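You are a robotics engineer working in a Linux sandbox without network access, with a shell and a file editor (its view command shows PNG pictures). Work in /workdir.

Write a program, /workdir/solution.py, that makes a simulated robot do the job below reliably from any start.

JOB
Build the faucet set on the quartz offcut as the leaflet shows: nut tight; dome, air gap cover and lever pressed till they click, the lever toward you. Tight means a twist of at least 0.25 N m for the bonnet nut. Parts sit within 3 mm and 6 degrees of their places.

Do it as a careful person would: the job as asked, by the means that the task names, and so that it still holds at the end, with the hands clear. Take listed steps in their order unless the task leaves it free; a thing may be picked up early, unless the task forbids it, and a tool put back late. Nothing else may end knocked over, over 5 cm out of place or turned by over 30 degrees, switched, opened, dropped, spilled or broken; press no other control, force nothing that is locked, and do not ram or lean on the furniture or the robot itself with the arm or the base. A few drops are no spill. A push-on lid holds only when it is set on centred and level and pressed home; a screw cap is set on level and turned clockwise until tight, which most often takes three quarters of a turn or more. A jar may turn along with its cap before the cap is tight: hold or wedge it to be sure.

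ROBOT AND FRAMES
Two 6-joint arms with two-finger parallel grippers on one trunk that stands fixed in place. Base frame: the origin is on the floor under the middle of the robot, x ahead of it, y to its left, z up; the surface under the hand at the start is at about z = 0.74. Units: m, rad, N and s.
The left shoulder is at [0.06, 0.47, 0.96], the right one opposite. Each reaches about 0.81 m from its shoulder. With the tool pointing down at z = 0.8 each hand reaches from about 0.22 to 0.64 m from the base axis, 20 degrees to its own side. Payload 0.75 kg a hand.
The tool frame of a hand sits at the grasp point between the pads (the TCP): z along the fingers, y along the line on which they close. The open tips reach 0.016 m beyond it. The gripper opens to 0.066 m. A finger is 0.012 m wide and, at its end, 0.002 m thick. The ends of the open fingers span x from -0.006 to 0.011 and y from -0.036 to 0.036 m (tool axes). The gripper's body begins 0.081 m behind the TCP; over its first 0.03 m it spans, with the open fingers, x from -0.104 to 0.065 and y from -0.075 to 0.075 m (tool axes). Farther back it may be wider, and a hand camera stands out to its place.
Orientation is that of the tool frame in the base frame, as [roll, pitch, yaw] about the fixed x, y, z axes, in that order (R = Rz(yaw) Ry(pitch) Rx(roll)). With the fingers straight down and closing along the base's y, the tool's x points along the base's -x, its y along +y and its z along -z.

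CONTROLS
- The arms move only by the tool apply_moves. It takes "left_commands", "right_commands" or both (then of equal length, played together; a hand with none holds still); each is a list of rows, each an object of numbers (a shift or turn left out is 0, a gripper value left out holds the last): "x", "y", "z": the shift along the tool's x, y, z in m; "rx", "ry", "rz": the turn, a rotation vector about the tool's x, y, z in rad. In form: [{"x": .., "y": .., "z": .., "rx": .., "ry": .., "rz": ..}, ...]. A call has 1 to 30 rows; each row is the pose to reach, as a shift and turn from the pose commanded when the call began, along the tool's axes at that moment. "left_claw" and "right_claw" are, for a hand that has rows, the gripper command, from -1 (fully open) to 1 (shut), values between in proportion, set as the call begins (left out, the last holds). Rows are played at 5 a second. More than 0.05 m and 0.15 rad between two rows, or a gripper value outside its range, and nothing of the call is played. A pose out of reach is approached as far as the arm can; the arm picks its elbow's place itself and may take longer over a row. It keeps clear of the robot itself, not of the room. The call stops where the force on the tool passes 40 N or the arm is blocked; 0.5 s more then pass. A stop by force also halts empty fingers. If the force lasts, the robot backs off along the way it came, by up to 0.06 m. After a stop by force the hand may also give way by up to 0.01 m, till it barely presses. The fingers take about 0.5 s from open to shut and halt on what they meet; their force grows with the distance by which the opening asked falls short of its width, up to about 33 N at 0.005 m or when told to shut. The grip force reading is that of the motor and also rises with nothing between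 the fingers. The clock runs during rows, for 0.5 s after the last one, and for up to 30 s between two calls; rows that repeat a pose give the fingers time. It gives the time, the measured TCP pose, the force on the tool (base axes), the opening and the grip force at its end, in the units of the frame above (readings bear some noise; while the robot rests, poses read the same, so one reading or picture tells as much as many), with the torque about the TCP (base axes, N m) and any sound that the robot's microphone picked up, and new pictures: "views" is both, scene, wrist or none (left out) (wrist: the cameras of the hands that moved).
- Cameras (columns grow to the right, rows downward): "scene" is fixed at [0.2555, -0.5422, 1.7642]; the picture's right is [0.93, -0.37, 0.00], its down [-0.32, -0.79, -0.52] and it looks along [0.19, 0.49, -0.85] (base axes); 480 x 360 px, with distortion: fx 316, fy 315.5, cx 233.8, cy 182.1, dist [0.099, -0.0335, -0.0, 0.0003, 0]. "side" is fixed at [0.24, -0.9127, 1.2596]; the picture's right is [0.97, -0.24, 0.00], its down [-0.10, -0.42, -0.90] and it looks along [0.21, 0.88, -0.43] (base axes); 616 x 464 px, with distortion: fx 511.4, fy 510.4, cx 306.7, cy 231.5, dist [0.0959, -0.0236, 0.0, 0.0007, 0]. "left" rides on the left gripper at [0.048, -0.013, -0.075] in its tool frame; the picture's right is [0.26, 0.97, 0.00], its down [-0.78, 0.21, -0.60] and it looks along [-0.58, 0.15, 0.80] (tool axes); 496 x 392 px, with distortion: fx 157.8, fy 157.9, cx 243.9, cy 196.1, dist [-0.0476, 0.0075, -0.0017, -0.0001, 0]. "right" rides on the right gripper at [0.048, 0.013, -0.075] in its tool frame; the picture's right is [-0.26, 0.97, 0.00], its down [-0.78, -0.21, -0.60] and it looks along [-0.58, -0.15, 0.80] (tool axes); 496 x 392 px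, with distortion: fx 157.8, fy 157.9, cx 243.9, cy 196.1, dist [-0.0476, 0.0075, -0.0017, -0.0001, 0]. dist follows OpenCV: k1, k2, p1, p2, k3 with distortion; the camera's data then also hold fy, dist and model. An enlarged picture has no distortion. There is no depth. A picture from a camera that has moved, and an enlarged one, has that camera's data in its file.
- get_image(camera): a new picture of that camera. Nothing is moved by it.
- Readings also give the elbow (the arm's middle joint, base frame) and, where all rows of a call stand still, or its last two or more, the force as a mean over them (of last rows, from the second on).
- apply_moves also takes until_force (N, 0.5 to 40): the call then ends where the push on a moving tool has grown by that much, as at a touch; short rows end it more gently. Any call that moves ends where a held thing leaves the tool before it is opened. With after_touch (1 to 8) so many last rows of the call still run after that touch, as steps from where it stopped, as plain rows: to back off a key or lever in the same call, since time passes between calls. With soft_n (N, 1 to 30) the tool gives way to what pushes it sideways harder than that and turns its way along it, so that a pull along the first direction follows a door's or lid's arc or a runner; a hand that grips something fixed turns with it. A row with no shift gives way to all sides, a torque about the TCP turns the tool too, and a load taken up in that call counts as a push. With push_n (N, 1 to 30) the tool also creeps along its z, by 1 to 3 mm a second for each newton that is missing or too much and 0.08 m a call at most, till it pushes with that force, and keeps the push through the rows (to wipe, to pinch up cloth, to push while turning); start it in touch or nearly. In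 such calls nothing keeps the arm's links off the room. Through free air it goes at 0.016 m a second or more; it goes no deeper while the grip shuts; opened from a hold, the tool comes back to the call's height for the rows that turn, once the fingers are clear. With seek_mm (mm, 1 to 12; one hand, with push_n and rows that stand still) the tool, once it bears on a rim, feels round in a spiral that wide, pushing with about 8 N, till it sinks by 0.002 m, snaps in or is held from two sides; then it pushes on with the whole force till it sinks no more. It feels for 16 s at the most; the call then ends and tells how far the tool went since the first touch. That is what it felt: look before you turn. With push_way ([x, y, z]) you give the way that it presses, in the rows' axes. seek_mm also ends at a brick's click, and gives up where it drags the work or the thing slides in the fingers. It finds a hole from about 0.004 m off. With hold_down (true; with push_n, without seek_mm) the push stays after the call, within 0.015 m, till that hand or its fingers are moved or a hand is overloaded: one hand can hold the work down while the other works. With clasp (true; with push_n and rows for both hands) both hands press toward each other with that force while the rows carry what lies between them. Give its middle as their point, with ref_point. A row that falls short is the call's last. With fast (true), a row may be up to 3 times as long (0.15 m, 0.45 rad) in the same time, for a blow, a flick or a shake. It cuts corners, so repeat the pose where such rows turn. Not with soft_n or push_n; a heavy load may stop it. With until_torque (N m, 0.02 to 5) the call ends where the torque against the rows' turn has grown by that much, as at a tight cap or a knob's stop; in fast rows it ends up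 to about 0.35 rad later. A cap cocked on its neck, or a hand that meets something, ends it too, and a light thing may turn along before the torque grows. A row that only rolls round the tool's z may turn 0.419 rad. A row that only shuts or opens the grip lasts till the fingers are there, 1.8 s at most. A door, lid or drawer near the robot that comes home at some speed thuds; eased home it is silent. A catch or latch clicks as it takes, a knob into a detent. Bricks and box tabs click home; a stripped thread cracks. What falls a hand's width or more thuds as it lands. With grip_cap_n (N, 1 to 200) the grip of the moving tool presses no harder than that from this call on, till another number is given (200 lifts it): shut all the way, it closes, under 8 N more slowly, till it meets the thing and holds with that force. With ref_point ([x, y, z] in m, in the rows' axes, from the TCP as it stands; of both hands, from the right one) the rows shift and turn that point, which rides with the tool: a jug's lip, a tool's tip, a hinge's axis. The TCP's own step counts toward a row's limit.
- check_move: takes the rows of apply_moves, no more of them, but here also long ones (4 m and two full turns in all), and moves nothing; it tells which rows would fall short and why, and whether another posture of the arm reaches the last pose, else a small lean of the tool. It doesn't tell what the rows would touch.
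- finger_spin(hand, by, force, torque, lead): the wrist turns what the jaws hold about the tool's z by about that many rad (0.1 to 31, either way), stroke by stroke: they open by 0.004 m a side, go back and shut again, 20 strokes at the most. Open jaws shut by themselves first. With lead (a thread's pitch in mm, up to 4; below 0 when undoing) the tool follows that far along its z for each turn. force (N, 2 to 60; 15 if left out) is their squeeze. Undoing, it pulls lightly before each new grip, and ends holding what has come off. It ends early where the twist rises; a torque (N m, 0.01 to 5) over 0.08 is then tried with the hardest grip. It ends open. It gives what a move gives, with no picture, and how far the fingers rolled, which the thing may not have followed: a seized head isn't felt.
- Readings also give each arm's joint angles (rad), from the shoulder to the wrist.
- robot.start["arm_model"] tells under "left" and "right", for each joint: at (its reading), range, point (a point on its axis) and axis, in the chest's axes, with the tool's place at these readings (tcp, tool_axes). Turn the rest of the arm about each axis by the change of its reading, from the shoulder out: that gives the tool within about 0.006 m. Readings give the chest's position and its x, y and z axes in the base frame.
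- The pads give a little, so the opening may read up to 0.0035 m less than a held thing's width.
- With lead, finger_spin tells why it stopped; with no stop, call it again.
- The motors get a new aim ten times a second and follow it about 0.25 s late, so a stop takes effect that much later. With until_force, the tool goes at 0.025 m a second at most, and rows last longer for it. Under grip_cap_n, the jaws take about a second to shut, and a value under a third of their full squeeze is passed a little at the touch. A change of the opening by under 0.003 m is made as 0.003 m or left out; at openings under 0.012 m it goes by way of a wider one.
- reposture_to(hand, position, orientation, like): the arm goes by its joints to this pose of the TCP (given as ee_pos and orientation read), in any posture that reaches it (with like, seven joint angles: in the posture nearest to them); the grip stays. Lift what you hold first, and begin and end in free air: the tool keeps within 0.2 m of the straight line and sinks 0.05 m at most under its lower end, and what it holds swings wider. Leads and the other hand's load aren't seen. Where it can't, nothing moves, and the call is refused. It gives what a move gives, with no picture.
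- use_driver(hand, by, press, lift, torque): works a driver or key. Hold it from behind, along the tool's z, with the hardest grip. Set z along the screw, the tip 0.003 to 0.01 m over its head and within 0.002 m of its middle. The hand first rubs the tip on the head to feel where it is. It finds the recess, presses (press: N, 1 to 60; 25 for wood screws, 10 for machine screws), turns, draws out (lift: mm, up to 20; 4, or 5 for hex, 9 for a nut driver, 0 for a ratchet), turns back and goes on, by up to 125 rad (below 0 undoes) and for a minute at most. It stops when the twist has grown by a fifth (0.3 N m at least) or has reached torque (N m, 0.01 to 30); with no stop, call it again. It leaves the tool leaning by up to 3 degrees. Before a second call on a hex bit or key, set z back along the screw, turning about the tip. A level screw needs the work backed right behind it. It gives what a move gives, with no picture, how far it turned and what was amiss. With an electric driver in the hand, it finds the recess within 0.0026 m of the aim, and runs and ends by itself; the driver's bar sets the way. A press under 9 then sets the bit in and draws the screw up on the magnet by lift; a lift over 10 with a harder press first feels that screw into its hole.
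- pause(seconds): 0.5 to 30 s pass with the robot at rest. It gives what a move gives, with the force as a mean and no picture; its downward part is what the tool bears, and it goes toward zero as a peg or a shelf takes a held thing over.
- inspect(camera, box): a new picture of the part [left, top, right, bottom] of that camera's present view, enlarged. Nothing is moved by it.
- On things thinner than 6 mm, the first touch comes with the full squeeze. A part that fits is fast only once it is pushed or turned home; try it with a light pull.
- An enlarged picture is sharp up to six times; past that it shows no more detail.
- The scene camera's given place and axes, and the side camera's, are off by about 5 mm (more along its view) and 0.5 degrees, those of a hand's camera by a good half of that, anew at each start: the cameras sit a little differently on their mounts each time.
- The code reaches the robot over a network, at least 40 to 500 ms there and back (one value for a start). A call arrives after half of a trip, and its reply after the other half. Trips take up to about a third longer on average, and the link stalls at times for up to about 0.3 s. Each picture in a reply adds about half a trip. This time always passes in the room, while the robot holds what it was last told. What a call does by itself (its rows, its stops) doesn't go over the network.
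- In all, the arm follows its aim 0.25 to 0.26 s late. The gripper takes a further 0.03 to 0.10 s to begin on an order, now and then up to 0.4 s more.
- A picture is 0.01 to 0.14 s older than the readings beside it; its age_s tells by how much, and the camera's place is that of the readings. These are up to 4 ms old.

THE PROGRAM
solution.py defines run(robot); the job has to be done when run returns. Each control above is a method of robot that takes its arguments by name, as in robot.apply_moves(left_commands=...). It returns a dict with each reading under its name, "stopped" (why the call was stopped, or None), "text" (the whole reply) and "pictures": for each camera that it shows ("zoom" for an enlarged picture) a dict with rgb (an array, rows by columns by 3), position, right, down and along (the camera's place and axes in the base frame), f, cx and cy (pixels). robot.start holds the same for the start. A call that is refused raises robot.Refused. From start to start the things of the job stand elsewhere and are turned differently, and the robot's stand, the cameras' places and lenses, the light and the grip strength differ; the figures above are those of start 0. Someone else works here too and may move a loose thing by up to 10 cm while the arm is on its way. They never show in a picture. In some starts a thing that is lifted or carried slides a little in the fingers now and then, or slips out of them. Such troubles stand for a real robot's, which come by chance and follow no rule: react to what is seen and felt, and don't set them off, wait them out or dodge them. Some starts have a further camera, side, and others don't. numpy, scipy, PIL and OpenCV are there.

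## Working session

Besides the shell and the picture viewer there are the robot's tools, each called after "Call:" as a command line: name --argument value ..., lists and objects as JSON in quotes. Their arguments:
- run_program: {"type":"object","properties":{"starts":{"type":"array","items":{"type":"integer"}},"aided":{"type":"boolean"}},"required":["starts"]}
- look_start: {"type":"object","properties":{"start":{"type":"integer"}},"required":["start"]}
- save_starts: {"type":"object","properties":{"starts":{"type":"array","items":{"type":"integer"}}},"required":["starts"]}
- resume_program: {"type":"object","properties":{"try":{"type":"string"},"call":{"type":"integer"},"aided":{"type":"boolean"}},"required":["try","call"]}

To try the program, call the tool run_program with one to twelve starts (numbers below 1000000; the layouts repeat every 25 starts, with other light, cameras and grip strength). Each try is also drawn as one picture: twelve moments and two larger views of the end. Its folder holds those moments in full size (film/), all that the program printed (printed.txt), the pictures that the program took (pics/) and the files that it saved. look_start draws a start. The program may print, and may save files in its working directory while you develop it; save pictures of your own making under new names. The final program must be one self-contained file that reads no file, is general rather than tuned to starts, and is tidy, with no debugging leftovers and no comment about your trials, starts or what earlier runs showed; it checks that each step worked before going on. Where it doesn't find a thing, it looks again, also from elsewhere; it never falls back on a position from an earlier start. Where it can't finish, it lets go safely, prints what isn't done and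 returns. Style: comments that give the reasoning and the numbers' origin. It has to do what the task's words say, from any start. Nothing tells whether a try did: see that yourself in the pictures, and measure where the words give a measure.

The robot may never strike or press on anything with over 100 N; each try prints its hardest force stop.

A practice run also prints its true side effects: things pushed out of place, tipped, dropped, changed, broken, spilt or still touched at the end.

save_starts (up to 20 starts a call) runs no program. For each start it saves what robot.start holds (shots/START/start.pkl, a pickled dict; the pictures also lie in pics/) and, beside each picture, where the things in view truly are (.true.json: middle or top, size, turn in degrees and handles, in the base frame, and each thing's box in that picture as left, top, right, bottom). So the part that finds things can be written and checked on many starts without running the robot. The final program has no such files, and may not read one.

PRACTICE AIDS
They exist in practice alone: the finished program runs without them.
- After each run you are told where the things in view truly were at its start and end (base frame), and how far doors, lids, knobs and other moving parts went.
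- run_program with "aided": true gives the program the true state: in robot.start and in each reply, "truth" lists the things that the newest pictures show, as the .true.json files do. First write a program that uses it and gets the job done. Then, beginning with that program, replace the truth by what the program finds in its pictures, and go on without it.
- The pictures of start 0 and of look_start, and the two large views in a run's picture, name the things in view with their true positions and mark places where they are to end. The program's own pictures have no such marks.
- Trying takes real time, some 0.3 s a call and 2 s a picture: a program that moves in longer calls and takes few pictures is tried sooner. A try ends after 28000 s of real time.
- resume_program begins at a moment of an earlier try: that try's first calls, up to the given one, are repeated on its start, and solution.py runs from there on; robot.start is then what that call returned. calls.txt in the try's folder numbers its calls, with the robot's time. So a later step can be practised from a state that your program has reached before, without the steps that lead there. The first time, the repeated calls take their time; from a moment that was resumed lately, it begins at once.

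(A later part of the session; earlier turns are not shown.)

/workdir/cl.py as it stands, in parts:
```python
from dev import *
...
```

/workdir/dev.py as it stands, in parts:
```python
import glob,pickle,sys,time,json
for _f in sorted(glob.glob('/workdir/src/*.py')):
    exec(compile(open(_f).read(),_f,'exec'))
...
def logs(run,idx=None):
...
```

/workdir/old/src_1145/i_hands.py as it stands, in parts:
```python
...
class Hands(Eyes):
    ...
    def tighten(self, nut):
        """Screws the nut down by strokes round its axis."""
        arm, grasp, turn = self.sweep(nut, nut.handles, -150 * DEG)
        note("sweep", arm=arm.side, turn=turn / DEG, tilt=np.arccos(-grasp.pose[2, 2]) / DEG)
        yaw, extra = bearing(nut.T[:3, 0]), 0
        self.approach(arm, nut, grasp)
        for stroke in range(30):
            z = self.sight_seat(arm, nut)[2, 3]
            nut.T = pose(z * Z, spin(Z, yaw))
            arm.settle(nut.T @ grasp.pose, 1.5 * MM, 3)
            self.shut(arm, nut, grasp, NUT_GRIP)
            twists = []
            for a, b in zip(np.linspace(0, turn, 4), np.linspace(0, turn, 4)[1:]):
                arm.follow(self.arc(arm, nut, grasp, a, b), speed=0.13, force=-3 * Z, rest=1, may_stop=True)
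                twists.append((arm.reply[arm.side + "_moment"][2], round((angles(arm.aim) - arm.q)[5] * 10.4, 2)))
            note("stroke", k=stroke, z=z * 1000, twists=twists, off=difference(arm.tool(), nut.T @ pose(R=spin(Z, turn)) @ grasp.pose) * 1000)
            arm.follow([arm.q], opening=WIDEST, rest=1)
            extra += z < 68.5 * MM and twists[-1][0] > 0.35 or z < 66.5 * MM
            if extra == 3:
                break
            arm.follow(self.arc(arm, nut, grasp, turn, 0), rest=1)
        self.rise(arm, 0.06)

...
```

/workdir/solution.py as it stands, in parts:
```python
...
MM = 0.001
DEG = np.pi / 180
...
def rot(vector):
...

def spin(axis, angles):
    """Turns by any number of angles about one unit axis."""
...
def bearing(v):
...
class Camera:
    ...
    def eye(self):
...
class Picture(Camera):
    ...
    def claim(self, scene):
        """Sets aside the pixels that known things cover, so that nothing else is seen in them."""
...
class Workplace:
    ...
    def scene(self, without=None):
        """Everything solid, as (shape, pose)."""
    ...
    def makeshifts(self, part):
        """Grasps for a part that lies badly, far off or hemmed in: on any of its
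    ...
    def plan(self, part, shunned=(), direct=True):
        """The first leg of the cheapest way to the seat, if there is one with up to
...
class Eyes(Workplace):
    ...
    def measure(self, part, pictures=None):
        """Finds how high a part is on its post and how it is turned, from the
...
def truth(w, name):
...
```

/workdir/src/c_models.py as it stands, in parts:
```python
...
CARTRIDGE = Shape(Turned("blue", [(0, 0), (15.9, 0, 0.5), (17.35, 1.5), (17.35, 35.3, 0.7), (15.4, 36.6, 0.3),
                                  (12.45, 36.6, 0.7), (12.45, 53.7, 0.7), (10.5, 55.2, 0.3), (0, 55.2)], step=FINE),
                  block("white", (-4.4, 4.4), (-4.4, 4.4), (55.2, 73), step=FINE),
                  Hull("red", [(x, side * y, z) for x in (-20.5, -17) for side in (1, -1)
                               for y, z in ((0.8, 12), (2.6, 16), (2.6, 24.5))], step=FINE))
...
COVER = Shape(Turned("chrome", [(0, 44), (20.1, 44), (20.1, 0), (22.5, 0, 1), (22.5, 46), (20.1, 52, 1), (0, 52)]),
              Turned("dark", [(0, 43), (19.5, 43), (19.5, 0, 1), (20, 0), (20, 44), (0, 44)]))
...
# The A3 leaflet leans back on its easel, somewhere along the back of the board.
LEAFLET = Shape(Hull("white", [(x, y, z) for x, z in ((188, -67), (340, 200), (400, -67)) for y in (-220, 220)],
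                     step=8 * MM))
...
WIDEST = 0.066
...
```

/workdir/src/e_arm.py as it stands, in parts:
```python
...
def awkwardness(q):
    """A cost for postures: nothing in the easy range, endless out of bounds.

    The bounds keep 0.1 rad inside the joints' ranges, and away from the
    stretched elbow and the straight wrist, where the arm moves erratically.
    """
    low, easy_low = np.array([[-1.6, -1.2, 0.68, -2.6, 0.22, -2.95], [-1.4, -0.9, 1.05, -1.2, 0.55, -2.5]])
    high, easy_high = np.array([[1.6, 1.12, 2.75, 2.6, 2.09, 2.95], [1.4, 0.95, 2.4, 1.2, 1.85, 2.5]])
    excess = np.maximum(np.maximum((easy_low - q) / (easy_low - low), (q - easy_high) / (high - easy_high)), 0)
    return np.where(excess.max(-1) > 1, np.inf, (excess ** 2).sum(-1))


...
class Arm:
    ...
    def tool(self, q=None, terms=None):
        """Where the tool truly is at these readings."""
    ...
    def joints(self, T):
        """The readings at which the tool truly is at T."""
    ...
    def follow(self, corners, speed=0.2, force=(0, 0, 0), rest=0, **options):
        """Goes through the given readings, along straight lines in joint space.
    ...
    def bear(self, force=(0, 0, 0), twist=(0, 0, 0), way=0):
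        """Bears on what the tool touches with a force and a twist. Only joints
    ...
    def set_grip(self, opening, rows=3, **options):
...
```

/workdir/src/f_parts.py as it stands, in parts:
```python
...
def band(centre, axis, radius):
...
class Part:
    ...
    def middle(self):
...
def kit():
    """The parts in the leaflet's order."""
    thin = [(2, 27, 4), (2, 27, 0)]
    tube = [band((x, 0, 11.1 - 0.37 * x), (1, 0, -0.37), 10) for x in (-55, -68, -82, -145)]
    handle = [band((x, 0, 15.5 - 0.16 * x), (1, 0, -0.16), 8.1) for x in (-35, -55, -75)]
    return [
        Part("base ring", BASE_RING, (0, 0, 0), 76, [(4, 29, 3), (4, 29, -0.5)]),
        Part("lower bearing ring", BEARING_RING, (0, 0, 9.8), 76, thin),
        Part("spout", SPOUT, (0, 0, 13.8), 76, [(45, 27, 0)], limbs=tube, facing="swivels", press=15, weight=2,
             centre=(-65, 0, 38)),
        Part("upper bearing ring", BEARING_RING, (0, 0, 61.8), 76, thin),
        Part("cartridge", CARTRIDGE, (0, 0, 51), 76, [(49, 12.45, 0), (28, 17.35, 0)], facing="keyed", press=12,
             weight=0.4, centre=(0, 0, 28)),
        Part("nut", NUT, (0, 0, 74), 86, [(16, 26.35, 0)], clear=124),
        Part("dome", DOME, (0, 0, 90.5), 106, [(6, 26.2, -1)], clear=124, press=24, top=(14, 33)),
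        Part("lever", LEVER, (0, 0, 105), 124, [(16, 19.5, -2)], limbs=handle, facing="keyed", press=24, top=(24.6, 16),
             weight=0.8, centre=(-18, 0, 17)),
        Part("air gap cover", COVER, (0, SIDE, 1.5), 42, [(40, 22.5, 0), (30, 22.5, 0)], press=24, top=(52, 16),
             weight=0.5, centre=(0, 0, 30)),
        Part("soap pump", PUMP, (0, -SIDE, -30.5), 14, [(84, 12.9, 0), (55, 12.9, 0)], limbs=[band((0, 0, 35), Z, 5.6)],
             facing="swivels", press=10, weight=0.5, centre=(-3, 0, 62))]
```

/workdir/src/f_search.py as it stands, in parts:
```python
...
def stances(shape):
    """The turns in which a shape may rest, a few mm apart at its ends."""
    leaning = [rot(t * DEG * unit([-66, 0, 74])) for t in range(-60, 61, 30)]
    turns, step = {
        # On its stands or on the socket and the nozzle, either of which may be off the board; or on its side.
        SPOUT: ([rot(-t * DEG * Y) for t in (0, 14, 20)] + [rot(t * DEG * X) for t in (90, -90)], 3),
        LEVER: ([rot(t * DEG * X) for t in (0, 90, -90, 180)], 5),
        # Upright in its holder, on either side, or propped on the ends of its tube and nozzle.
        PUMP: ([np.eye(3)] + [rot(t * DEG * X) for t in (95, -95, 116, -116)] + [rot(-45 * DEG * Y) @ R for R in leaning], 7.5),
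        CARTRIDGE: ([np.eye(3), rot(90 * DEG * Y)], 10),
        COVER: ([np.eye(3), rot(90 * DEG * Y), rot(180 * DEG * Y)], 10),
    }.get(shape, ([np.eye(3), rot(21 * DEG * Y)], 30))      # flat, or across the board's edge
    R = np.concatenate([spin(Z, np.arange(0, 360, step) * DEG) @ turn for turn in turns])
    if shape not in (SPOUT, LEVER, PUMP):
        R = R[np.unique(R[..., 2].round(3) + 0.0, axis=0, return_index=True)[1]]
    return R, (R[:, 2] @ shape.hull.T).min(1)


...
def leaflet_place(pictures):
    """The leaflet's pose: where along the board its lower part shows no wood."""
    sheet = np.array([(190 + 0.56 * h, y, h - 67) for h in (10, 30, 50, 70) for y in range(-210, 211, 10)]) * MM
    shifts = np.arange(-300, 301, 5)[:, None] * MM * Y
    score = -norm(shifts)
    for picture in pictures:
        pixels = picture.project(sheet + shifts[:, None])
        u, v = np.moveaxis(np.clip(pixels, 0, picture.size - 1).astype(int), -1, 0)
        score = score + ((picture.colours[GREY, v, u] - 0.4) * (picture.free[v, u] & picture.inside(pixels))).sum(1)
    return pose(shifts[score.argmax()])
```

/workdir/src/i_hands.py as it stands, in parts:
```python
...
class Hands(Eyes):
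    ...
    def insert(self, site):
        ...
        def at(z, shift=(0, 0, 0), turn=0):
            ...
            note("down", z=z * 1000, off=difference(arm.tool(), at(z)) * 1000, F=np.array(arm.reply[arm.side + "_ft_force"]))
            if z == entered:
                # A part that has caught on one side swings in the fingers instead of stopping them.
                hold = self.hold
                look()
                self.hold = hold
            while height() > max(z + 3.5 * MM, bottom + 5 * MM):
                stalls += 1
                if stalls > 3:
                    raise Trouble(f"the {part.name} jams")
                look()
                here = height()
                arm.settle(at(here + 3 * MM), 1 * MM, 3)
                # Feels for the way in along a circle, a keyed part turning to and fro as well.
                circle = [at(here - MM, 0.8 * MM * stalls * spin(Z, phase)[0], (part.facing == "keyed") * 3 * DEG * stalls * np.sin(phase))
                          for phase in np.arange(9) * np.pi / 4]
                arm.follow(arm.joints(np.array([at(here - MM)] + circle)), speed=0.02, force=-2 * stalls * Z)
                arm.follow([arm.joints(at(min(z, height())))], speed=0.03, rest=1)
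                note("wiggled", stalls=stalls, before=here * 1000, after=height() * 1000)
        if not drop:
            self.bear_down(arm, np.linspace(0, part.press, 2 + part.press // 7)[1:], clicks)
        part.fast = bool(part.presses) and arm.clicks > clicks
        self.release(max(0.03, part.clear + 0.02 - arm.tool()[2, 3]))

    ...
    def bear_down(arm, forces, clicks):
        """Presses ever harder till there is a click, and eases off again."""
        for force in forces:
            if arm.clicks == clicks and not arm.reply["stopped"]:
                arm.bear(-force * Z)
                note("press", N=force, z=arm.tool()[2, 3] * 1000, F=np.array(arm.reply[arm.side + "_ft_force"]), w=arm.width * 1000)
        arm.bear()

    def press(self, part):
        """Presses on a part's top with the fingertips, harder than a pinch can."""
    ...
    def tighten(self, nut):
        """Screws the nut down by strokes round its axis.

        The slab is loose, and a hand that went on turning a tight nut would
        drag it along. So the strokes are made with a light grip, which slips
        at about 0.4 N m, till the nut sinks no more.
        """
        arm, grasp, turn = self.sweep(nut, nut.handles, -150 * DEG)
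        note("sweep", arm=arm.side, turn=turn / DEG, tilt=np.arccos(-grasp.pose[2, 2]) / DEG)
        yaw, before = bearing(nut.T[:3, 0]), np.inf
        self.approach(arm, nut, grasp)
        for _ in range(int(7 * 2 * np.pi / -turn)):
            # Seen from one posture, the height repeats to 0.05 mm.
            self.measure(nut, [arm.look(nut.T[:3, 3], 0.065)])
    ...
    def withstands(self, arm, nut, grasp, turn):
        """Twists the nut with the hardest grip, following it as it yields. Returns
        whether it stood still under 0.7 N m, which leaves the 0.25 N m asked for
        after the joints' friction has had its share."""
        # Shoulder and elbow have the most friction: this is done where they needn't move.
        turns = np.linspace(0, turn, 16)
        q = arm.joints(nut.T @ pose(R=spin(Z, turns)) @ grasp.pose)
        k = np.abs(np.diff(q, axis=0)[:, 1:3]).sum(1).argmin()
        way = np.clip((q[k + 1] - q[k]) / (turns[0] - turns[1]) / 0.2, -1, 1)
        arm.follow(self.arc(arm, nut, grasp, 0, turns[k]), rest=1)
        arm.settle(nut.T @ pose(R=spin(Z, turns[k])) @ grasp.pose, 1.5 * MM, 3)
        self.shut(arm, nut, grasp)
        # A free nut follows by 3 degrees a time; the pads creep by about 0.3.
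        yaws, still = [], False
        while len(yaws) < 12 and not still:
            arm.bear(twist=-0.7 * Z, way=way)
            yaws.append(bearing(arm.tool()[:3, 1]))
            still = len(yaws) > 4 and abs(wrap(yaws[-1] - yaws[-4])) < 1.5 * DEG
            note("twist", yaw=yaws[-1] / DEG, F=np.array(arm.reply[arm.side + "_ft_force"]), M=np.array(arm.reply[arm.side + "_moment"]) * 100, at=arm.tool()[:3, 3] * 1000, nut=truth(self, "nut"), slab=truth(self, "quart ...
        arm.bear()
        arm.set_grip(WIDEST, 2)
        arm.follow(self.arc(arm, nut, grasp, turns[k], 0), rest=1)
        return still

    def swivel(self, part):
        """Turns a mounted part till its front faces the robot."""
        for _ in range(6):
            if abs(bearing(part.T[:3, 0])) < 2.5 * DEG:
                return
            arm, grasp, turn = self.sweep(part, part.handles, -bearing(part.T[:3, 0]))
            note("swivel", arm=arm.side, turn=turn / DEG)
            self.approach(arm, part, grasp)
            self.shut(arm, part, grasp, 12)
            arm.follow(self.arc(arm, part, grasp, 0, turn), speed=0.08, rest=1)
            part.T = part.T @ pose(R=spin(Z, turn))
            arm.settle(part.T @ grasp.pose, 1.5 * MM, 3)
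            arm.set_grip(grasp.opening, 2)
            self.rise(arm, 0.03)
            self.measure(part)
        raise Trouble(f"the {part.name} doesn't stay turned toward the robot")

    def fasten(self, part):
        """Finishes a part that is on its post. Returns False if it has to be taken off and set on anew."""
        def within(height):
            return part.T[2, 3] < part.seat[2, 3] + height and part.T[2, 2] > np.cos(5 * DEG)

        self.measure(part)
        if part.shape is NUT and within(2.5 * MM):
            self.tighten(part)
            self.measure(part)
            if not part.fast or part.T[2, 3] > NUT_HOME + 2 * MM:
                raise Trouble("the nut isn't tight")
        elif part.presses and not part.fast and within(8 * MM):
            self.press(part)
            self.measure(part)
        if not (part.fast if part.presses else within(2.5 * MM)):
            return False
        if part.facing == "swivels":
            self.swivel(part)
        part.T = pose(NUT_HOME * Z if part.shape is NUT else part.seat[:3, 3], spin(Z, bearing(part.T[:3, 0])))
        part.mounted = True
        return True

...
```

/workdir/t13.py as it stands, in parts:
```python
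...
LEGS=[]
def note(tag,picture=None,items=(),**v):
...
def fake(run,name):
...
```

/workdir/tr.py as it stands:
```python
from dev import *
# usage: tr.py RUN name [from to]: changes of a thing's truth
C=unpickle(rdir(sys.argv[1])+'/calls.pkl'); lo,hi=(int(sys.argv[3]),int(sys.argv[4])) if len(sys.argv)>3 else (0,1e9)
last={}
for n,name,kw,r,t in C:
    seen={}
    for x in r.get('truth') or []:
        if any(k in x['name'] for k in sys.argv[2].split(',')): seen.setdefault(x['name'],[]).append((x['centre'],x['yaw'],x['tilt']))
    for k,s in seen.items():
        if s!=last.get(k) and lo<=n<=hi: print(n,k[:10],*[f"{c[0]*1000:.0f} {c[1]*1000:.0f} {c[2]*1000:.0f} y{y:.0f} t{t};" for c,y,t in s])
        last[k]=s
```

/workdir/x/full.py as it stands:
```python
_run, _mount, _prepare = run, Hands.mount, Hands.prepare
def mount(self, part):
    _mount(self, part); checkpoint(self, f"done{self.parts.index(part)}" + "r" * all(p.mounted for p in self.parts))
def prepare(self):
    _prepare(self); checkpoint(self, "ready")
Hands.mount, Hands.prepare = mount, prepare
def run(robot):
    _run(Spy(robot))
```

```bash
cd /workdir; cat src/d_vision.py
```

```text
# ----------------------------------------------------------------------------
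# Pictures, and fitting a solid's edges to them
# ----------------------------------------------------------------------------

SLOPE_UNIT = np.float32(1e-4)      # slopes of brightness are kept as 16-bit multiples of this


def sample(image, pixels):
    """The image's values at pixels (..., 2), interpolated."""
    flat = pixels.reshape(-1, 2).astype(np.float32)
    padded = np.vstack([flat, np.zeros((-len(flat) % 512 or 512, 2), np.float32)]).reshape(-1, 512, 2)
    values = cv2.remap(image, padded, None, cv2.INTER_LINEAR, borderMode=cv2.BORDER_REPLICATE)
    return values.reshape(-1, *image.shape[2:])[:len(flat)].reshape(pixels.shape[:-1] + image.shape[2:])


def ramp(x, low, high):
    return np.clip((x - low) / (high - low), 0, 1)


def mirrors_wood(normals, rays):
    """Where chrome shows the table or the furniture; elsewhere it shows the grey room."""
    return rays[..., 2] - 2 * np.sum(rays * normals, -1) * normals[..., 2] < 0.35


class Camera:
    """An undistorted camera. Its pose has x to the right, y down and z along
    the view; `scene` lists what may hide other things."""

    def __init__(self, T, f, centre, size):
        self.T, self.f, self.centre, self.size, self.scene = T, f, np.array(centre), np.array(size), []

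    @property
    def eye(self):
        return self.T[:3, 3]

    def project(self, points):
        local = (points - self.eye) @ self.T[:3, :3]
        return self.centre + self.f * local[..., :2] / np.maximum(local[..., 2:], 1e-4)

    def rays(self, pixels):
        flat = (pixels - self.centre) / self.f
        return np.concatenate([flat, np.ones_like(flat[..., :1])], -1) @ self.T[:3, :3].T

    def at_height(self, pixels, z):
        """The points at the height z that show at these pixels."""
        rays = self.rays(pixels)
        return self.eye + rays * ((z - self.eye[2]) / np.minimum(rays[..., 2], -0.05))[..., None]

    def inside(self, pixels, border=2):
        return np.all((pixels > border) & (pixels < self.size - 1 - border), -1)

    def seen(self, shape, T, points, outward):
        # Lifted off their own surface, so that this can't hide them.
        lifted = points + 0.2 * MM * outward + 0.5 * MM * unit(self.eye - points)
        return unhidden(self.eye, lifted, [(shape, T)] + self.scene)

    def contour(self, shape, T, limit=500):
        """The shape's visible edges: points, pixels, unit normals in the
        picture (outward on the outline), weights and rows in shape.edges."""
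        E = shape.edges
        to_eye = (self.eye - T[:3, 3]) @ T[:3, :3] - E[:, :3]
        front_a, front_b = (np.einsum("ij,ij->i", to_eye, E[:, k:k + 3]) > 0 for k in (6, 9))
        weight = np.where(front_a != front_b, np.maximum(E[:, 12], 0.7), E[:, 12] * front_a)
        rows = np.flatnonzero(weight > 0)
        rows = rows[self.inside(self.project(apply(T, E[rows, :3])))]
        rows = rows[::1 + len(rows) // (2 * limit)]
        outward = unit(E[rows, 6:9] + E[rows, 9:12]) @ T[:3, :3].T
        points = apply(T, E[rows, :3])
        clear = self.seen(shape, T, points, outward)
        rows, points, outward = rows[clear], points[clear], outward[clear]
        pixels = self.project(points)
        along = unit(self.project(points + 1e-4 * E[rows, 3:6] @ T[:3, :3].T) - pixels)
        normals = along[:, ::-1] * [1, -1]
        flipped = np.einsum("ij,ij->i", normals, self.project(points + 1e-4 * outward) - pixels) < 0
        return points, pixels, np.where(flipped[:, None], -normals, normals), weight[rows], rows

    def surface(self, shape, T):
        """The visible rows of shape.skin, placed at T, and the area that each shows the camera."""
        skin = transformed(shape.skin, T)
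        facing = np.einsum("ij,ij->i", unit(self.eye - skin[:, :3]), skin[:, 3:6])
        rows = np.flatnonzero((facing > 0.15) & self.inside(self.project(skin[:, :3])))
        rows = rows[self.seen(shape, T, skin[rows, :3], skin[rows, 3:6])]
        return rows, skin[rows], facing[rows] * skin[rows, 6]


class Picture(Camera):
    """An enlarged (hence undistorted) picture."""

    def __init__(self, data):
        axes = Rotation.from_matrix(np.column_stack([data["right"], data["down"], data["along"]])).as_matrix()
        super().__init__(pose(data["position"], axes), data["f"], (data["cx"], data["cy"]), data["rgb"].shape[1::-1])
        self.rgb = data["rgb"]
        # Ratios make contrast independent of the exposure. Shadows change only
        # the first of the three tones, so the two colour tones count for more.
        smooth = cv2.GaussianBlur(data["rgb"].astype(np.float32), (0, 0), 1.1) + 12
        mix = np.float32([[1 / 3, 1 / 3, 1 / 3], [1, 0, -1], [-0.5, 1, -0.5]])
        level = cv2.GaussianBlur(smooth, (0, 0), 5)
        self.slopes = [np.int16(cv2.Sobel(smooth, cv2.CV_32F, i, 1 - i, scale=1 / 8) / level @ mix.T * [1, 1.5, 1.5] / SLOPE_UNIT)
                       for i in (1, 0)]
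        # Colours are taken relative to the wood, which cancels the camera's cast.
        # From there grey lies at -0.28 in warmth, brass at 0.55 and blue at -1.1.
        tones = np.log(smooth) @ mix.T
        wood = tones[(tones[..., 0] > 4) & (tones[..., 1] > 0.14) & (tones[..., 1] < 0.6)]
        light, warm, green = np.moveaxis(tones - np.float32(np.median(wood, 0) if len(wood) > 2000 else [0, 0.3, 0.06]), -1, 0)
        grey = ramp(-warm, 0.08, 0.2) * ramp(warm, -0.7, -0.5) * ramp(np.abs(green + 0.04), 0.14, 0.08)
        # White plastic is brighter than the wood beside it, in the same shade; chrome only where it glints.
        wooden = ramp(np.abs(warm), 0.15, 0.08) + 1e-3
        white = grey * ramp(light - cv2.blur(light * wooden, (31, 31)) / cv2.blur(wooden, (31, 31)), 0, 0.15)
        self.colours = np.array([grey - 0.3 * white, 0.4 * grey + 0.6 * white,
                                 ramp(warm, 0.22, 0.36) * ramp(green, 0.05, 0.1),
                                 ramp(-warm, 0.5, 0.7) * ramp(green, -0.26, -0.18),
                                 ramp(-green, 0.15, 0.3) * ramp(warm, -0.35, -0.1), ramp(-light, 0.6, 1)], np.float16)
        self.free = np.ones(light.shape, bool)

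    @cached_property
    def layers(self):
        """For edges square to each of 8 directions, how much more of one each pixel shows than those round it."""
        dx, dy = (slope * SLOPE_UNIT for slope in self.slopes)
        slopes = [norm(dx * np.cos(a) + dy * np.sin(a)) for a in np.arange(8, dtype=np.float32) * np.pi / 8]
        strengths = [np.maximum(across - slopes[k - 4], 0) / (across + 0.02) for k, across in enumerate(slopes)]
        layers = np.array([cv2.GaussianBlur(s, (0, 0), 1.3) - cv2.blur(s, (25, 25)) for s in strengths], np.float16)
        return np.pad(layers[:, 1:-1, 1:-1], ((0, 0), (1, 1), (1, 1)))

    def claim(self, scene):
        """Sets aside the pixels that known things cover, so that nothing else is seen in them."""
        coarse = np.stack(np.meshgrid(*(np.arange(0.5, n, 2) for n in self.size)), -1)
        free = unhidden(self.eye, self.eye + 2 * self.rays(coarse.reshape(-1, 2)), scene).reshape(coarse.shape[:2])
        self.free &= cv2.resize(cv2.erode(free.astype(np.uint8), None), tuple(self.size.tolist())) > 0
        self.colours *= self.free

    def colouring(self, shape, T):
        """The visible area of each colour, and how much of it shows that colour."""
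        rows, skin, facing = self.surface(shape, T)
        facing[shape.chrome[rows] & mirrors_wood(skin[:, 3:6], unit(skin[:, :3] - self.eye))] = 0
        u, v = self.project(skin[:, :3]).round().astype(int).T
        found = self.colours[shape.colours[rows], v, u]
        return np.array([np.bincount(shape.colours[rows], weights, DARK + 1) for weights in (facing, facing * found)], float)

    def edges_across(self, pixels, normals, reach):
        """Along each normal, the offsets of the edges that run square to it,
        and their strengths from 0 to 1."""
        offsets = np.arange(-reach - 1, reach + 2)
        at = pixels[:, None] + offsets[:, None] * normals[:, None]
        dx, dy = (sample(slope, at) * SLOPE_UNIT for slope in self.slopes)
        nx, ny = normals[:, 0, None, None], normals[:, 1, None, None]
        across, along = norm(dx * nx + dy * ny), norm(dy * nx - dx * ny)
        before, here, after = across[:, :-2], across[:, 1:-1], across[:, 2:]
        peak = (here >= before) & (here > after) & self.inside(at[:, 1:-1], 1)
        # Grain gives about 0.005 a pixel, chrome's side against the board 0.02.
        square = np.maximum(here - 2 * along[:, 1:-1], 0)
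        strength = peak * square / (here + 0.02)
        fraction = 0.5 * (before - after) / np.minimum(before - 2 * here + after, -1e-9)
        keep = np.argsort(-strength, 1)[:, :6]
        return (np.take_along_axis(offsets[1:-1] + np.clip(fraction, -0.5, 0.5), keep, 1),
                np.take_along_axis(strength, keep, 1))

    def motion(self, points, normals, pivot):
        """Pixels along the normals for a small shift and turn about the pivot."""
        local = (points - self.eye) @ self.T[:3, :3]
        g = np.column_stack([normals, -np.einsum("ij,ij->i", normals, local[:, :2]) / local[:, 2]])
        g = (g * self.f / local[:, 2:]) @ self.T[:3, :3].T
        return np.hstack([g, np.cross(points - pivot, g)])

    def support(self, shape, T, width=1.5):
        """How much of the shape's contour lies on edges (0 to 1), and how many
        samples of it are in sight."""
        _, pixels, normals, weight, _ = self.contour(shape, T)
        if len(pixels) < 8:
            return 0.0, len(pixels)
        offsets, strength = self.edges_across(pixels, normals, int(3 * width))
        found = (strength * np.exp(-0.5 * (offsets / width) ** 2)).max(1)
        return float(found @ weight / weight.sum()), len(pixels)

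    def evidence(self, shape, T, shifts):
        """How much speaks for the shape being at T, moved by each of the shifts:
        about 1 for every 80 pixels of contour that lie on a plain edge."""
        points, pixels, normals, weight, _ = self.contour(shape, T, 120)
        # An edge counts once, however many rims of a part seen edge-on crowd onto it.
        apart = pixels[:, None] - pixels
        nearness = (apart ** 2).sum(-1) / 8 ** 2 + (apart * normals).sum(-1) ** 2 / 2 ** 2
        weight = weight / (np.exp(-0.5 * nearness) * (normals @ normals.T) ** 2).sum(1)
        local, shifts = (np.float32(x @ self.T[:3, :3]).T for x in (points - self.eye, shifts))
        x, y, z = local[:, None] + shifts[..., None]
        # What leaves the picture meets its rim, where the layers are empty.
        u, v = (np.clip(w / z * np.float32(self.f) + np.float32(middle + 0.5), 0, size - 1).astype(np.int32)
                for w, middle, size in zip((x, y), self.centre, self.size))
        return self.layers[np.round(bearing(normals) / np.pi * 8).astype(int) % 8, v, u] @ weight

    def align(self, shape, T, reach):
        """T, shifted across the view by up to so many pixels to put its contour on edges."""
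        _, pixels, normals, weight, _ = self.contour(shape, T, 150)
        if not len(pixels):
            return T
        shifts = np.mgrid[-reach:reach + 1:2, -reach:reach + 1:2].reshape(2, -1).T
        at = pixels + shifts[:, None]
        dx, dy = (sample(cv2.GaussianBlur(slope, (0, 0), 1.5), at) * SLOPE_UNIT for slope in self.slopes)
        nx, ny = normals[:, :1], normals[:, 1:]
        across, along = norm(dx * nx + dy * ny), norm(dy * nx - dx * ny)
        best = shifts[np.argmax(((across - along) / (across + along + 0.015) * self.inside(at)) @ weight)]
        return moved(T, self.T[:3, :2] @ best * ((apply(T, shape.middle) - self.eye) @ self.T[:3, 2]) / self.f)


def doubt(shift, turn):
    """Information matrix for standard deviations (a number or one an axis)."""
    return np.diag(1 / np.r_[np.broadcast_to(shift, 3), np.broadcast_to(turn, 3)] ** 2)


def doubt_about(frame, T, shift, turn):
    """Like doubt, for the pose T, but with shifts and turns taken in another frame."""
    lever = np.eye(6)
    lever[:3, 3:] = np.cross(np.eye(3), frame[:3, 3] - T[:3, 3]).T
    lever = np.kron(np.eye(2), frame[:3, :3].T) @ lever
    return lever.T @ doubt(shift, turn) @ lever


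def fit(pictures, shape, T, prior, widths=(8, 4, 2, 1.2), expected=None):
    """Moves the pose T till the shape's contours lie on the pictures' edges.

    Each contour point is drawn to the edges near it, within a width (pixels)
    that shrinks round by round; the prior ties the pose to the expected one.
    Returns the pose and its information matrix.
    """
    expected = T if expected is None else expected
    information = prior
    for width in widths:
        parts = []
        for picture in pictures:
            points, pixels, normals, weight, _ = picture.contour(shape, T)
            if len(points):
                # Neighbouring samples share their errors: a picture counts as 60 of them.
                parts.append((picture.motion(points, normals, T[:3, 3]), weight * min(1, 60 / weight.sum()),
                              *picture.edges_across(pixels, normals, int(2.5 * width) + 2)))
        if not parts:
            break
        J, weight, offsets, strength = (np.concatenate(column) for column in zip(*parts))
        away, step = difference(T, expected), np.zeros(6)
        for w in np.linspace(width, max(0.55 * width, 1.0), 6):
            pull = strength ** 2 * np.exp(-0.5 * ((offsets - (J @ step)[:, None]) / w) ** 2)
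            total = pull.sum(1)
            trust = weight * total / (total + 0.12) / (0.5 * w) ** 2
            information = prior + J.T @ (trust[:, None] * J)
            step = np.linalg.solve(information, J.T @ (trust * (pull * offsets).sum(1) / (total + 1e-9)) - prior @ away)
        T = moved(T, step[:3], step[3:])
    return T, information


def fanned(unit_turn, reach, count):
    """Turns either way as far as the reach: fine below the unit, ever coarser beyond."""
    return unit_turn * np.sinh(np.linspace(-1, 1, count) * np.arcsinh(reach / unit_turn))


def hunt(pictures, shape, expected, prior, poses, reaches, axes=np.eye(3), loyalty=0.5):
    """The pose that pictures bear out best, and the evidence for it.

    Each of the poses is tried with all shifts up to the reaches along the
    axes, and the best few tries are fitted. Straying from the expected pose
    costs only a logarithm, times the loyalty: things are mostly where they
    were, but what has slipped may have gone far.
    """
    def square(deviations):
        return np.sum(deviations @ prior * deviations, -1)

    def evidence(poses, shifts):
        return np.array([sum(picture.evidence(shape, T, shifts) for picture in pictures) for T in poses])

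    rates = np.vstack([picture.motion(*picture.contour(shape, expected)[:3:2], 0)[:, :3] @ axes for picture in pictures])
    if not len(rates):
        return expected, 0.0
    # From one shift to the next the contour moves by 2 pixels.
    counts = 1 + 2 * np.ceil(np.sqrt((rates ** 2).mean(0)) * reaches / 2).astype(int)
    shifts = np.stack(np.meshgrid(*map(np.linspace, -np.array(reaches), reaches, counts)), -1).reshape(-1, 3) @ axes.T
    deviations = np.array([difference(T, expected) for T in poses])[:, None] + np.pad(shifts, ((0, 0), (0, 3)))
    scores = evidence(poses, shifts) - loyalty * np.log1p(square(deviations))
    fits = [fit(pictures, shape, expected, prior, (10, 6, 4, 2, 1.2))[0]]
    for _ in range(4):
        i, j = np.unravel_index(scores.argmax(), scores.shape)
        scores[square(deviations - deviations[i, j]) < 3 ** 2] = -np.inf
        fits.append(fit(pictures, shape, moved(poses[i], shifts[j]), prior, (3, 2, 1.2))[0])
    found = evidence(fits, np.zeros((1, 3)))[:, 0]
    best = np.argmax(found - loyalty * np.log1p(square(np.array([difference(T, expected) for T in fits]))))
    return fits[best], found[best]
```

```bash
cd /workdir; for x in 125:159 134:176 141:204; do r=015_start${x%:*}; c=${x#*:}; echo "== $r"; grep -n -B4 -A12 "^\[$c\] TROUBLE" runs/$r/notes.txt | cut -c1-190; timeout 60 python tr.py $r ring,spout,cart,pump,nut $((c-12)) $((c+8)); done
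```

```text
== 015_start125
99-[156] gripped width=52.10 wanted=52.70 force=33.50
100-[158] #67 held nut support=0.67 tries=1 off=[ 1.1 -0.3 -0.6  3.  -2.   1.1] w=52.10
101-[158]    plan legs=[(right  36 36 [0.00 0.00] -119 0.00 0.20)]
102-[159]    -> stopped=stopped in row 4 (right hand): the held thing left the tool; the commanded pose is now the measured one heard=None
103:[159] TROUBLE what=stopped in row 4 (right hand): the held thing left the tool; the commanded pose is now the measured one
104-[165]    found shape=NUT like=1.63 next=[-0.26] T=[-120.5 -277.   -41.3    0.6    9.5]
105-[165] #68 identify missing=[]
106-[165] #69 identify missing=[]
107-[165]    plan legs=[(right  36 37 [0.00 0.00] 135 0.20 0.20)]
108-[167] #70 sight nut support=0.63 like=1.43 off=[ -0.   -1.   -1.6 -26.6  -7.3 -30.5]
109-[169] #71 sight nut support=0.60 like=1.37 off=[ -0.   -0.1   0.5   6.   -7.1 -17. ]
110-[171] at grasp off=[-0.7 -0.  -0.3  2.2 -1.1 -3.3]
111-[172] gripped width=52.50 wanted=52.70 force=32.90
112-[174] #72 held nut support=0.67 tries=1 off=[  0.7  -0.8  -0.2  -2.2  13.7 -19.8] w=52.50
113-[174]    plan legs=[(right  37 37 [0.00 0.00] 135 0.00 0.20)]
114-[176] #73 held nut support=0.63 tries=1 off=[-0.  -0.   0.3 -4.1  2.2 -3.5] w=52.50
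115-[176] #74 seat nut support=(0.48 449) slab=[-0.1 -0.4 -0.8  2.   4.9  1.7]
156 bonnet nut 390 -292 764 y-84 t0;
157 bonnet nut 386 -294 791 y-84 t1;
159 bonnet nut 403 -292 764 y-86 t0;
== 015_start134
121-[168] #63 sight spout support=0.48 like=1.20 off=[ 0.2 -0.1 -0.  -2.3 11.6 -1.4]
122-[174] at grasp off=[-0.5 -0.3  1.2  1.2  1.3  0.8]
123-[175] gripped width=20.20 wanted=20.00 force=33.20
124-[176]    -> stopped=stopped in row 9 (left hand): the held thing left the tool; the commanded pose is now the measured one heard=None
125:[176] TROUBLE what=stopped in row 9 (left hand): the held thing left the tool; the commanded pose is now the measured one
126-[182]    found shape=SPOUT like=1.25 next=[-0.18 -0.19 -0.84] T=[100.  355.8 -34.2  19.2 165.1]
127-[182] #64 identify missing=[]
128-[182] #65 identify missing=[]
129-[182]    plan legs=[(left  49 58 [0.00 0.00] 59 16.00 21.20)]
130-[182]    plan legs=[(left makeshift 29 33 [-228.00 167.00] 105 2.90 1.00) (right  21 15 [0.00 0.00] 0 0.80 0.90)]
131-[184] #66 sight spout support=0.51 like=1.20 off=[  0.2   1.3  -1.4   5.8   6.9 -18.3]
132-[186] #67 sight spout support=0.51 like=1.27 off=[-0.3 -0.5  1.  -3.3  3.3  2.8]
133-[193] at grasp off=[ 0.5 -1.3  1.8 -1.5 -0.5  5.7]
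134-[194] gripped width=20.30 wanted=20.00 force=33.10
135-[196] #68 held spout support=0.47 tries=10 off=[ -0.1  -1.4   1.1 -23.2  -1.7 -15.2] w=20.30
136-[196]    plan legs=[(left makeshift 28 32 [-205.00 170.00] 90 0.00 1.40) (right  26 21 [0.00 0.00] 0 0.70 0.50)]
137-[198] #69 held spout support=0.53 tries=1 off=[-0.8 -0.9 -3.1 15.1 43.4 -7.6] w=20.30
174 swivel spo 629 244 773 y76 t21;
175 swivel spo 626 236 773 y61 t20;
176 swivel spo 625 240 773 y75 t20;
== 015_start141
139-[201] gripped width=53.20 wanted=54.00 force=32.70
140-[203] #72 held spout support=0.62 tries=1 off=[ -1.2  -0.9   0.4  -3.2  61.8 -22.7] w=53.20
141-[203]    plan legs=[(right  27 25 [0.00 0.00] 0 0.00 0.60)]
142-[204]    -> stopped=stopped in row 4 (right hand): the held thing left the tool; the commanded pose is now the measured one heard=None
143:[204] TROUBLE what=stopped in row 4 (right hand): the held thing left the tool; the commanded pose is now the measured one
144-[210]    found shape=SPOUT like=1.11 next=[-1.75 0.48 0.09] T=[-186.5   81.4  -49.9   89.7  -85.4]
145-[210] #73 identify missing=[]
146-[210] #74 identify missing=[]
147-[210]    plan legs=[(right  8 90 [0.00 0.00] -119 2.10 8.40)]
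148-[210]    plan legs=[(right  8 90 [0.00 0.00] -119 2.10 8.40)]
149-[212] #75 sight spout support=0.40 like=1.13 off=[  1.1   0.   -4.   36.6 -29.8   9.3]
150-[214] #76 sight spout support=0.39 like=1.17 off=[-0.8 -0.1  0.7  4.  19.4 -3.7]
151-[216] at grasp off=[ 0.6  0.3  0.5  4.   1.2 -2.3]
152-[217] gripped width=51.40 wanted=54.00 force=33.10
153-[219] #77 held spout support=0.48 tries=10 off=[ 0.4  1.  -2.5 12.3  8.7  9.5] w=51.40
154-[219]    plan legs=[(right  10 90 [0.00 0.00] -119 0.00 8.50)]
155-[219]    plan legs=[(right  10 90 [0.00 0.00] -119 0.00 8.50)]
198 swivel spo 319 5 766 y165 t16;
200 swivel spo 320 5 766 y165 t16;
201 swivel spo 319 4 766 y165 t16;
202 swivel spo 316 2 810 y165 t17;
204 swivel spo 339 -31 759 y95 t90;
```

```bash
cd /workdir; grep -n -B8 -A16 "^\[882\] TROUBLE" runs/019_start150/notes.txt | cut -c1-220; timeout 60 python tr.py 019_start150 pump 860 900; timeout 60 python cl.py 019_start150 874 884 | cut -c1-220
```

```text
562-[871]    found shape=PUMP like=1.18 ev=12.33 next=[1.03 0.87 0.84] T=[  52.6 -265.   -44.2   91.2 -146.8]
563-[871] #255 identify missing=[]
564-[871] #256 identify missing=[]
565-[871]    plan legs=[(right  23 70 [0.00 -95.00] 105 0.40 3.30)]
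566-[871]    plan legs=[(right  23 70 [0.00 -95.00] 105 0.40 3.30)]
567-[873] #257 sight soap pump ev=8.68 like=1.23 off=[  1.1   0.1  -2.7  11.5 -13.6  -4.4]
568-[875] #258 sight soap pump ev=10.59 like=1.29 off=[-0.1 -0.2  1.6 -8.9 -6.  -2.5]
569-[882] at grasp off=[  2.6   3.6   3.9  17.5 -10.7  -3.2]
570:[882] TROUBLE what=the hand doesn't get to the soap pump
571-[889]    found shape=PUMP like=1.18 ev=12.37 next=[0.86 1.05 0.81] T=[  52.8 -265.3  -43.5   91.9 -146.8]
572-[889] #259 identify missing=[]
573-[889] #260 identify missing=[]
574-[889]    plan legs=[(right  46 44 [0.00 -95.00] 90 0.60 3.70)]
575-[889]    plan legs=[(right  46 44 [0.00 -95.00] 90 0.60 3.70)]
576-[891] #261 sight soap pump ev=7.16 like=1.05 off=[  0.5  -2.1  -0.6 -37.3  23.7  -5.2]
577-[893] #262 sight soap pump ev=9.63 like=1.11 off=[  1.1  -1.1   3.4 -44.7  -3.9   5.2]
578-[895] at grasp off=[ 0.5  0.1  0.2  4.8  0.1 -1.6]
579-[896] gripped width=24.70 wanted=25.80 force=33.00
580-[898] #263 held soap pump ev=7.61 off=[-2.9 -3.7  5.5 13.1 10.6 -1.6] w=24.50
581-[898]    plan legs=[(right  50 44 [0.00 -95.00] 90 0.00 2.10)]
582-[901] #264 held soap pump ev=8.38 off=[ -3.7  -3.6   3.4  32.3 -14.3  11.7] w=24.70
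583-[901] #265 seat soap pump ev=6.14 slab=[-1.2 -0.1  0.5  0.8 -3.5 -2. ]
584-[903] settled off=[-0.2  0.9 -0.2  2.8 -2.6  0.1]
585-[904] down z=14.00 off=[-2.7 -0.7 -1.   3.2  4.   4.2] F=[1.4 2.4 2.4]
586-[905] down z=10.00 off=[-1.2 -0.9 -3.3 -1.9  3.9 -4.1] F=[-7.3 -8.4  2.1]
896 soap pump 575 -282 762 y-135 t92;
897 soap pump 572 -281 787 y-142 t91;
898 soap pump 571 -281 787 y-142 t91;
899 soap pump 528 -169 986 y-42 t39;
900 soap pump 520 -148 884 y-1 t3;
874 apply r 7 [-12.  -9.  38.  38.  -1.  22.] {'right_claw': -0.2727272727272727} pos [ 544.7 -274.1  803. ] q [ 0.522  0.642  1.585 -0.579  0.716 -1.208] F [-9.0, -4.9, 3.0] M [-0.09, 0.09, 0.0] w 0.0417  ['stops so far
875 inspect
876 apply r 4 [ -5.   2.   9. -12.  14.  -5.] {} pos [ 547.2 -277.4  793.5] q [ 0.522  0.674  1.566 -0.607  0.73  -1.178] F [-8.9, -6.1, 3.3] M [0.11, -0.04, 0.11] w 0.0417  ['stops so far: 1, the hardest at 44 N']
877 apply r 4 [-7.  1. 11.  4. -6. -6.] {} pos [ 547.5 -275.4  780.4] q [ 0.524  0.702  1.562 -0.618  0.707 -1.159] F [-6.5, -4.7, 2.2] M [-0.09, 0.06, -0.02] w 0.0417  ['stops so far: 1, the hardest at 44 N']
878 apply r 3 [ -0.   7.   4. -21.   3. -18.] {} pos [ 546.6 -275.7  776.7] q [ 0.524  0.71   1.562 -0.62   0.705 -1.166] F [0.3, -0.3, 2.1] M [0.17, -0.02, -0.1] w 0.0417  ['stops so far: 1, the hardest at 44 N']
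879 apply r 2 [ 1.  2.  2. -7.  0. 11.] {} pos [ 546.5 -276.4  776.1] q [ 0.524  0.71   1.564 -0.625  0.703 -1.166] F [1.2, 1.0, 3.2] M [-0.07, 0.1, 0.0] w 0.0417  ['stops so far: 1, the hardest at 44 N']
880 apply r 3 [ 2. -7. -3. 12. -3.  7.] {} pos [ 547.3 -275.1  776. ] q [ 0.524  0.714  1.552 -0.611  0.712 -1.171] F [-9.4, -3.9, 3.5] M [-0.03, -0.01, -0.16] w 0.0417  ['stops so far: 1, the hardest at 44 N']
881 apply r 2 [-2.  5.  4. -4. -0. -1.] {} pos [ 548.5 -274.1  776.6] q [ 0.524  0.716  1.552 -0.614  0.703 -1.169] F [1.6, 0.8, 3.5] M [-0.06, 0.12, -0.02] w 0.0417  ['stops so far: 1, the hardest at 44 N']
882 apply r 2 [-0.  3.  1. -8.  0.  2.] {} pos [ 547.1 -274.8  774.4] q [ 0.524  0.716  1.559 -0.618  0.7   -1.164] F [0.7, 1.8, 4.9] M [-0.1, 0.07, 0.07] w 0.0415  ['stops so far: 1, the hardest at 44 N']
883 apply r 2 [ 0. -1. -2.  3. -4.  8.] {} pos [ 547.1 -274.9  774.4] q [ 0.524  0.716  1.559 -0.618  0.7   -1.161] F [2.6, 1.5, 3.2] M [-0.22, 0.09, 0.12] w 0.0413  ['stops so far: 1, the hardest at 44 N']
884 apply r 8 [ 22. -11. -53.  36.  -1.  13.] {} pos [ 540.4 -277.9  821.1] q [ 0.524  0.593  1.604 -0.572  0.745 -1.206] F [10.2, 6.4, -4.5] M [0.09, -0.12, -0.05] w 0.0417  ['stops so far: 1, the hardest at 44 N']
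```

```bash
cd /workdir; cat > /tmp/ed.py <<'EOF'
import re
def sub(f,a,b):
    s=open(f).read(); assert s.count(a)==1,(f,a,s.count(a)); open(f,'w').write(s.replace(a,b))
sub('src/e_arm.py','[[1.6, 1.12, 2.75,','[[1.6, 1.16, 2.75,')
sub('src/e_arm.py','The bounds keep 0.1 rad inside','The bounds keep 0.06 rad or more inside')
sub('src/c_models.py','for y in (-220, 220)]','for y in (-213, 213)]')
sub('src/f_search.py','for y in range(-210, 211, 10)]) * MM\n    shifts = np.arange(-300, 301, 5)','for y in range(-208, 209, 4)]) * MM\n    shifts = np.arange(-300, 301, 2)')
sub('src/f_search.py','''        CARTRIDGE: ([np.eye(3), rot(90 * DEG * Y)], 10),
        COVER: ([np.eye(3), rot(90 * DEG * Y), rot(180 * DEG * Y)], 10),
''','''        CARTRIDGE: ([np.eye(3), rot(90 * DEG * Y)], 10),
        COVER: ([np.eye(3), rot(90 * DEG * Y)], 10),
''')
sub('src/f_parts.py','''[(40, 22.5, 0), (30, 22.5, 0)], press=24, top=(52, 16),
             weight=0.5, centre=(0, 0, 30)),''','''[(40, 22.5, 0), (30, 22.5, 0)], press=24, top=(52, 16),
             limbs=[band((0, 0, 18), Z, 22.5)], weight=0.5, centre=(0, 0, 30)),''')
f='src/i_hands.py'
sub(f,'if stalls > 3:','if stalls > 5:')
sub(f,'''                circle = [at(here - MM, 0.8 * MM * stalls * spin(Z, phase)[0], (part.facing == "keyed") * 3 * DEG * stalls * np.sin(phase))
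                          for phase in np.arange(9) * np.pi / 4]
                arm.follow(arm.joints(np.array([at(here - MM)] + circle)), speed=0.02, force=-2 * stalls * Z)
''','''                vigour = min(stalls, 3)
                radius, turn = 0.8 * MM * vigour, 3 * DEG * vigour * (part.facing == "keyed")
                circle = [at(here - MM, radius * spin(Z, phase)[0], turn * np.sin(phase)) for phase in np.arange(9) * np.pi / 4]
                arm.follow(arm.joints(np.array([at(here - MM)] + circle)), speed=0.02, force=-2 * vigour * Z)
''')
sub(f,'at about 0.4 N m, till the nut sinks no more.','at about 0.2 N m, till the nut sinks no more.')
s=open(f).read()
a=s.index('        """Twists the nut with the hardest grip'); b=s.index('        # Shoulder and elbow have the most friction')
s=s[:a]+'''        """Twists the nut with the hardest grip, following it as it yields. Returns
        whether the twist read 0.5 N m three times: the 0.25 N m asked for, and the
        0.25 N m of joint friction that turning a free nut reads."""
'''+s[b:]
a=s.index('        # A free nut follows by 3 degrees'); b=s.index('        arm.bear()\n        arm.set_grip(WIDEST, 2)')
s=s[:a]+'''        twists = []
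        while len(twists) < 10 and sum(twist > 0.5 for twist in twists) < 3:
            arm.bear(twist=-0.9 * Z, way=way)
            twists.append(arm.reply[arm.side + "_moment"][2])
            note("twist", yaw=bearing(arm.tool()[:3, 1]) / DEG, M=np.array(arm.reply[arm.side + "_moment"]) * 100, nut=truth(self, "nut"), slab=truth(self, "quartz"))
'''+s[b:]
s=s.replace('        return still\n','        return sum(twist > 0.5 for twist in twists) == 3\n')
open(f,'w').write(s)
sub(f,'''        for _ in range(6):
            if abs(bearing(part.T[:3, 0])) < 2.5 * DEG:
                return
''','''        # Half the tolerance, for its turn and for its middle's place; a little more after each try.
        allowed = min(3 * DEG, 1.5 * MM / abs(part.shape.middle[0]))
        for ease in np.linspace(0, 1.5 * DEG, 6):
            if abs(bearing(part.T[:3, 0])) < allowed + ease:
                return
''')
sub(f,'''        elif part.presses and not part.fast and within(8 * MM):
            self.press(part)
            self.measure(part)
''','''        for _ in range(2):
            if part.presses and not part.fast and within(8 * MM):
                self.press(part)
                self.measure(part)
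''')
EOF
python /tmp/ed.py
cat > mk.py <<'EOF'
import sys,glob,re
s=''.join(open(f).read() for f in sorted(glob.glob('/workdir/src/*.py')))
if len(sys.argv)==1:
    s=re.sub(r'(?m)^ *(for picture in pictures: )?note\(.*\n','',s)
    assert 'note(' not in s and 'truth(' not in s
for f in sys.argv[1:]: s+='\n\n'+open(f).read()
compile(s,'solution.py','exec')
open('/workdir/solution.py','w').write(s); print(len(s.splitlines()),'lines')
EOF
python mk.py; cat > t17.py <<'EOF'
from t13 import *
w=fake('019_start163','done7'); p=w.parts[8]
L=logs('019_start163',range(10,40)); pics=[q for q in L.values() if 'identify' in q.tag][:16]; print([q.tag for q in pics])
for q in pics: q.scene=q.scene[:2]; q.claim(q.scene)
T=leaflet_place(pics); print(T[:3,3]); w.leaflet=[(LEAFLET,T)]
t=time.time(); print(len(w.makeshifts(p)), w.plan(p), LEGS, time.time()-t)
EOF
timeout 500 python t17.py
```

```text
2122 lines
['#16 identify', '#17 identify', '#18 identify', '#19 identify', '#20 identify', '#21 identify', '#22 identify', '#23 identify', '#24 identify', '#25 identify', '#26 identify', '#27 identify', '#28 identify', '#29 identify', '#30 identify', '#31 identify']
[-0.    -0.028 -0.   ]
8 Leg(arm=<dev.Arm object at 0x7fb22483ac10>, grasp=Grasp(pose=array([[ 0.467, -0.364,  0.806, -0.013],
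       [ 0.352,  0.913,  0.209, -0.004],
       [-0.812,  0.186,  0.554,  0.015],
       [ 0.   ,  0.   ,  0.   ,  1.   ]]), pad=array([0.005, 0.   , 0.013]), width=0.045, opening=0.057, cost=np.float64(2.053122354005439), firm=False), site=array([[ 0.039, -0.511,  0.859, -0.227],
       [-0.065,  0.856,  0.512,  0.067],
       [-0.997, -0.076, -0.   , -0.045],
       [ 0.   ,  0.   ,  0.   ,  1.   ]]), final=False) [[('right', 'makeshift', 37, 34, [-227.0, 67.0], -59, np.float64(4.4), np.float64(1.5)), ('left', '', 20, 70, [0.0, 95.0], -90, np.float64(0.1), np.float64(0.8))]] 7.546899080276489
```

```bash
cd /workdir; grep -h CHECKPOINT runs/019_start163/notes.txt runs/019_start150/notes.txt | cut -c1-100; free -m; nproc; df -h /workdir | tail -1; du -sh runs/019_start150; python mk.py x/dbg.py x/full.py
```

```text
[110] CHECKPOINT ready clock=262.60 cpu=112.89 MB=354
[150] CHECKPOINT done0 clock=342.50 cpu=121.25 MB=354
[187] CHECKPOINT done1 clock=412.10 cpu=129.71 MB=354
[299] CHECKPOINT done2 clock=662.90 cpu=194.94 MB=354
[329] CHECKPOINT done3 clock=719.30 cpu=204.52 MB=354
[366] CHECKPOINT done4 clock=791.80 cpu=213.12 MB=354
[553] CHECKPOINT done5 clock=1209.40 cpu=236.72 MB=354
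[587] CHECKPOINT done6 clock=1275.30 cpu=248.81 MB=354
[642] CHECKPOINT done7 clock=1374.50 cpu=260.32 MB=354
[70] CHECKPOINT ready clock=152.00 cpu=107.68 MB=320
[111] CHECKPOINT done0 clock=255.20 cpu=117.56 MB=320
[148] CHECKPOINT done1 clock=315.30 cpu=126.61 MB=320
[223] CHECKPOINT done2 clock=454.60 cpu=140.65 MB=320
[262] CHECKPOINT done3 clock=520.20 cpu=151.81 MB=320
[297] CHECKPOINT done4 clock=578.80 cpu=160.15 MB=320
[644] CHECKPOINT done5 clock=1206.70 cpu=187.89 MB=320
[702] CHECKPOINT done6 clock=1298.10 cpu=202.01 MB=320
[781] CHECKPOINT done7 clock=1432.50 cpu=216.67 MB=320
[866] CHECKPOINT done8 clock=1587.60 cpu=242.64 MB=320
[953] CHECKPOINT done9r clock=1748.40 cpu=267.08 MB=320
[973] CHECKPOINT done2r clock=1788.00 cpu=271.77 MB=320
[978] CHECKPOINT done9r clock=1800.30 cpu=273.44 MB=320
               total        used        free      shared  buff/cache   available
Mem:            3984         335        3491          13         387        3649
Swap:              0           0           0
2
/dev/vda        252G  3.6G   78G   5% /
149M	runs/019_start150
2217 lines
```

```bash
cd /workdir; ls runs | tail -5; grep -c "note(" solution.py; tail -3 solution.py; grep -n "1.16\|stalls > 5\|twist > 0.5" solution.py; free -m
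```

```text
018_start126
019_start150
019_start151
019_start154
019_start163
25
Hands.mount, Hands.prepare = mount, prepare
def run(robot):
    _run(Spy(robot))
726:    high, easy_high = np.array([[1.6, 1.16, 2.75, 2.6, 2.09, 2.95], [1.4, 0.95, 2.4, 1.2, 1.85, 2.5]])
1900:                if stalls > 5:
1987:        while len(twists) < 10 and sum(twist > 0.5 for twist in twists) < 3:
1994:        return sum(twist > 0.5 for twist in twists) == 3
               total        used        free      shared  buff/cache   available
Mem:            3984         264        3804          13          78        3720
Swap:              0           0           0
```

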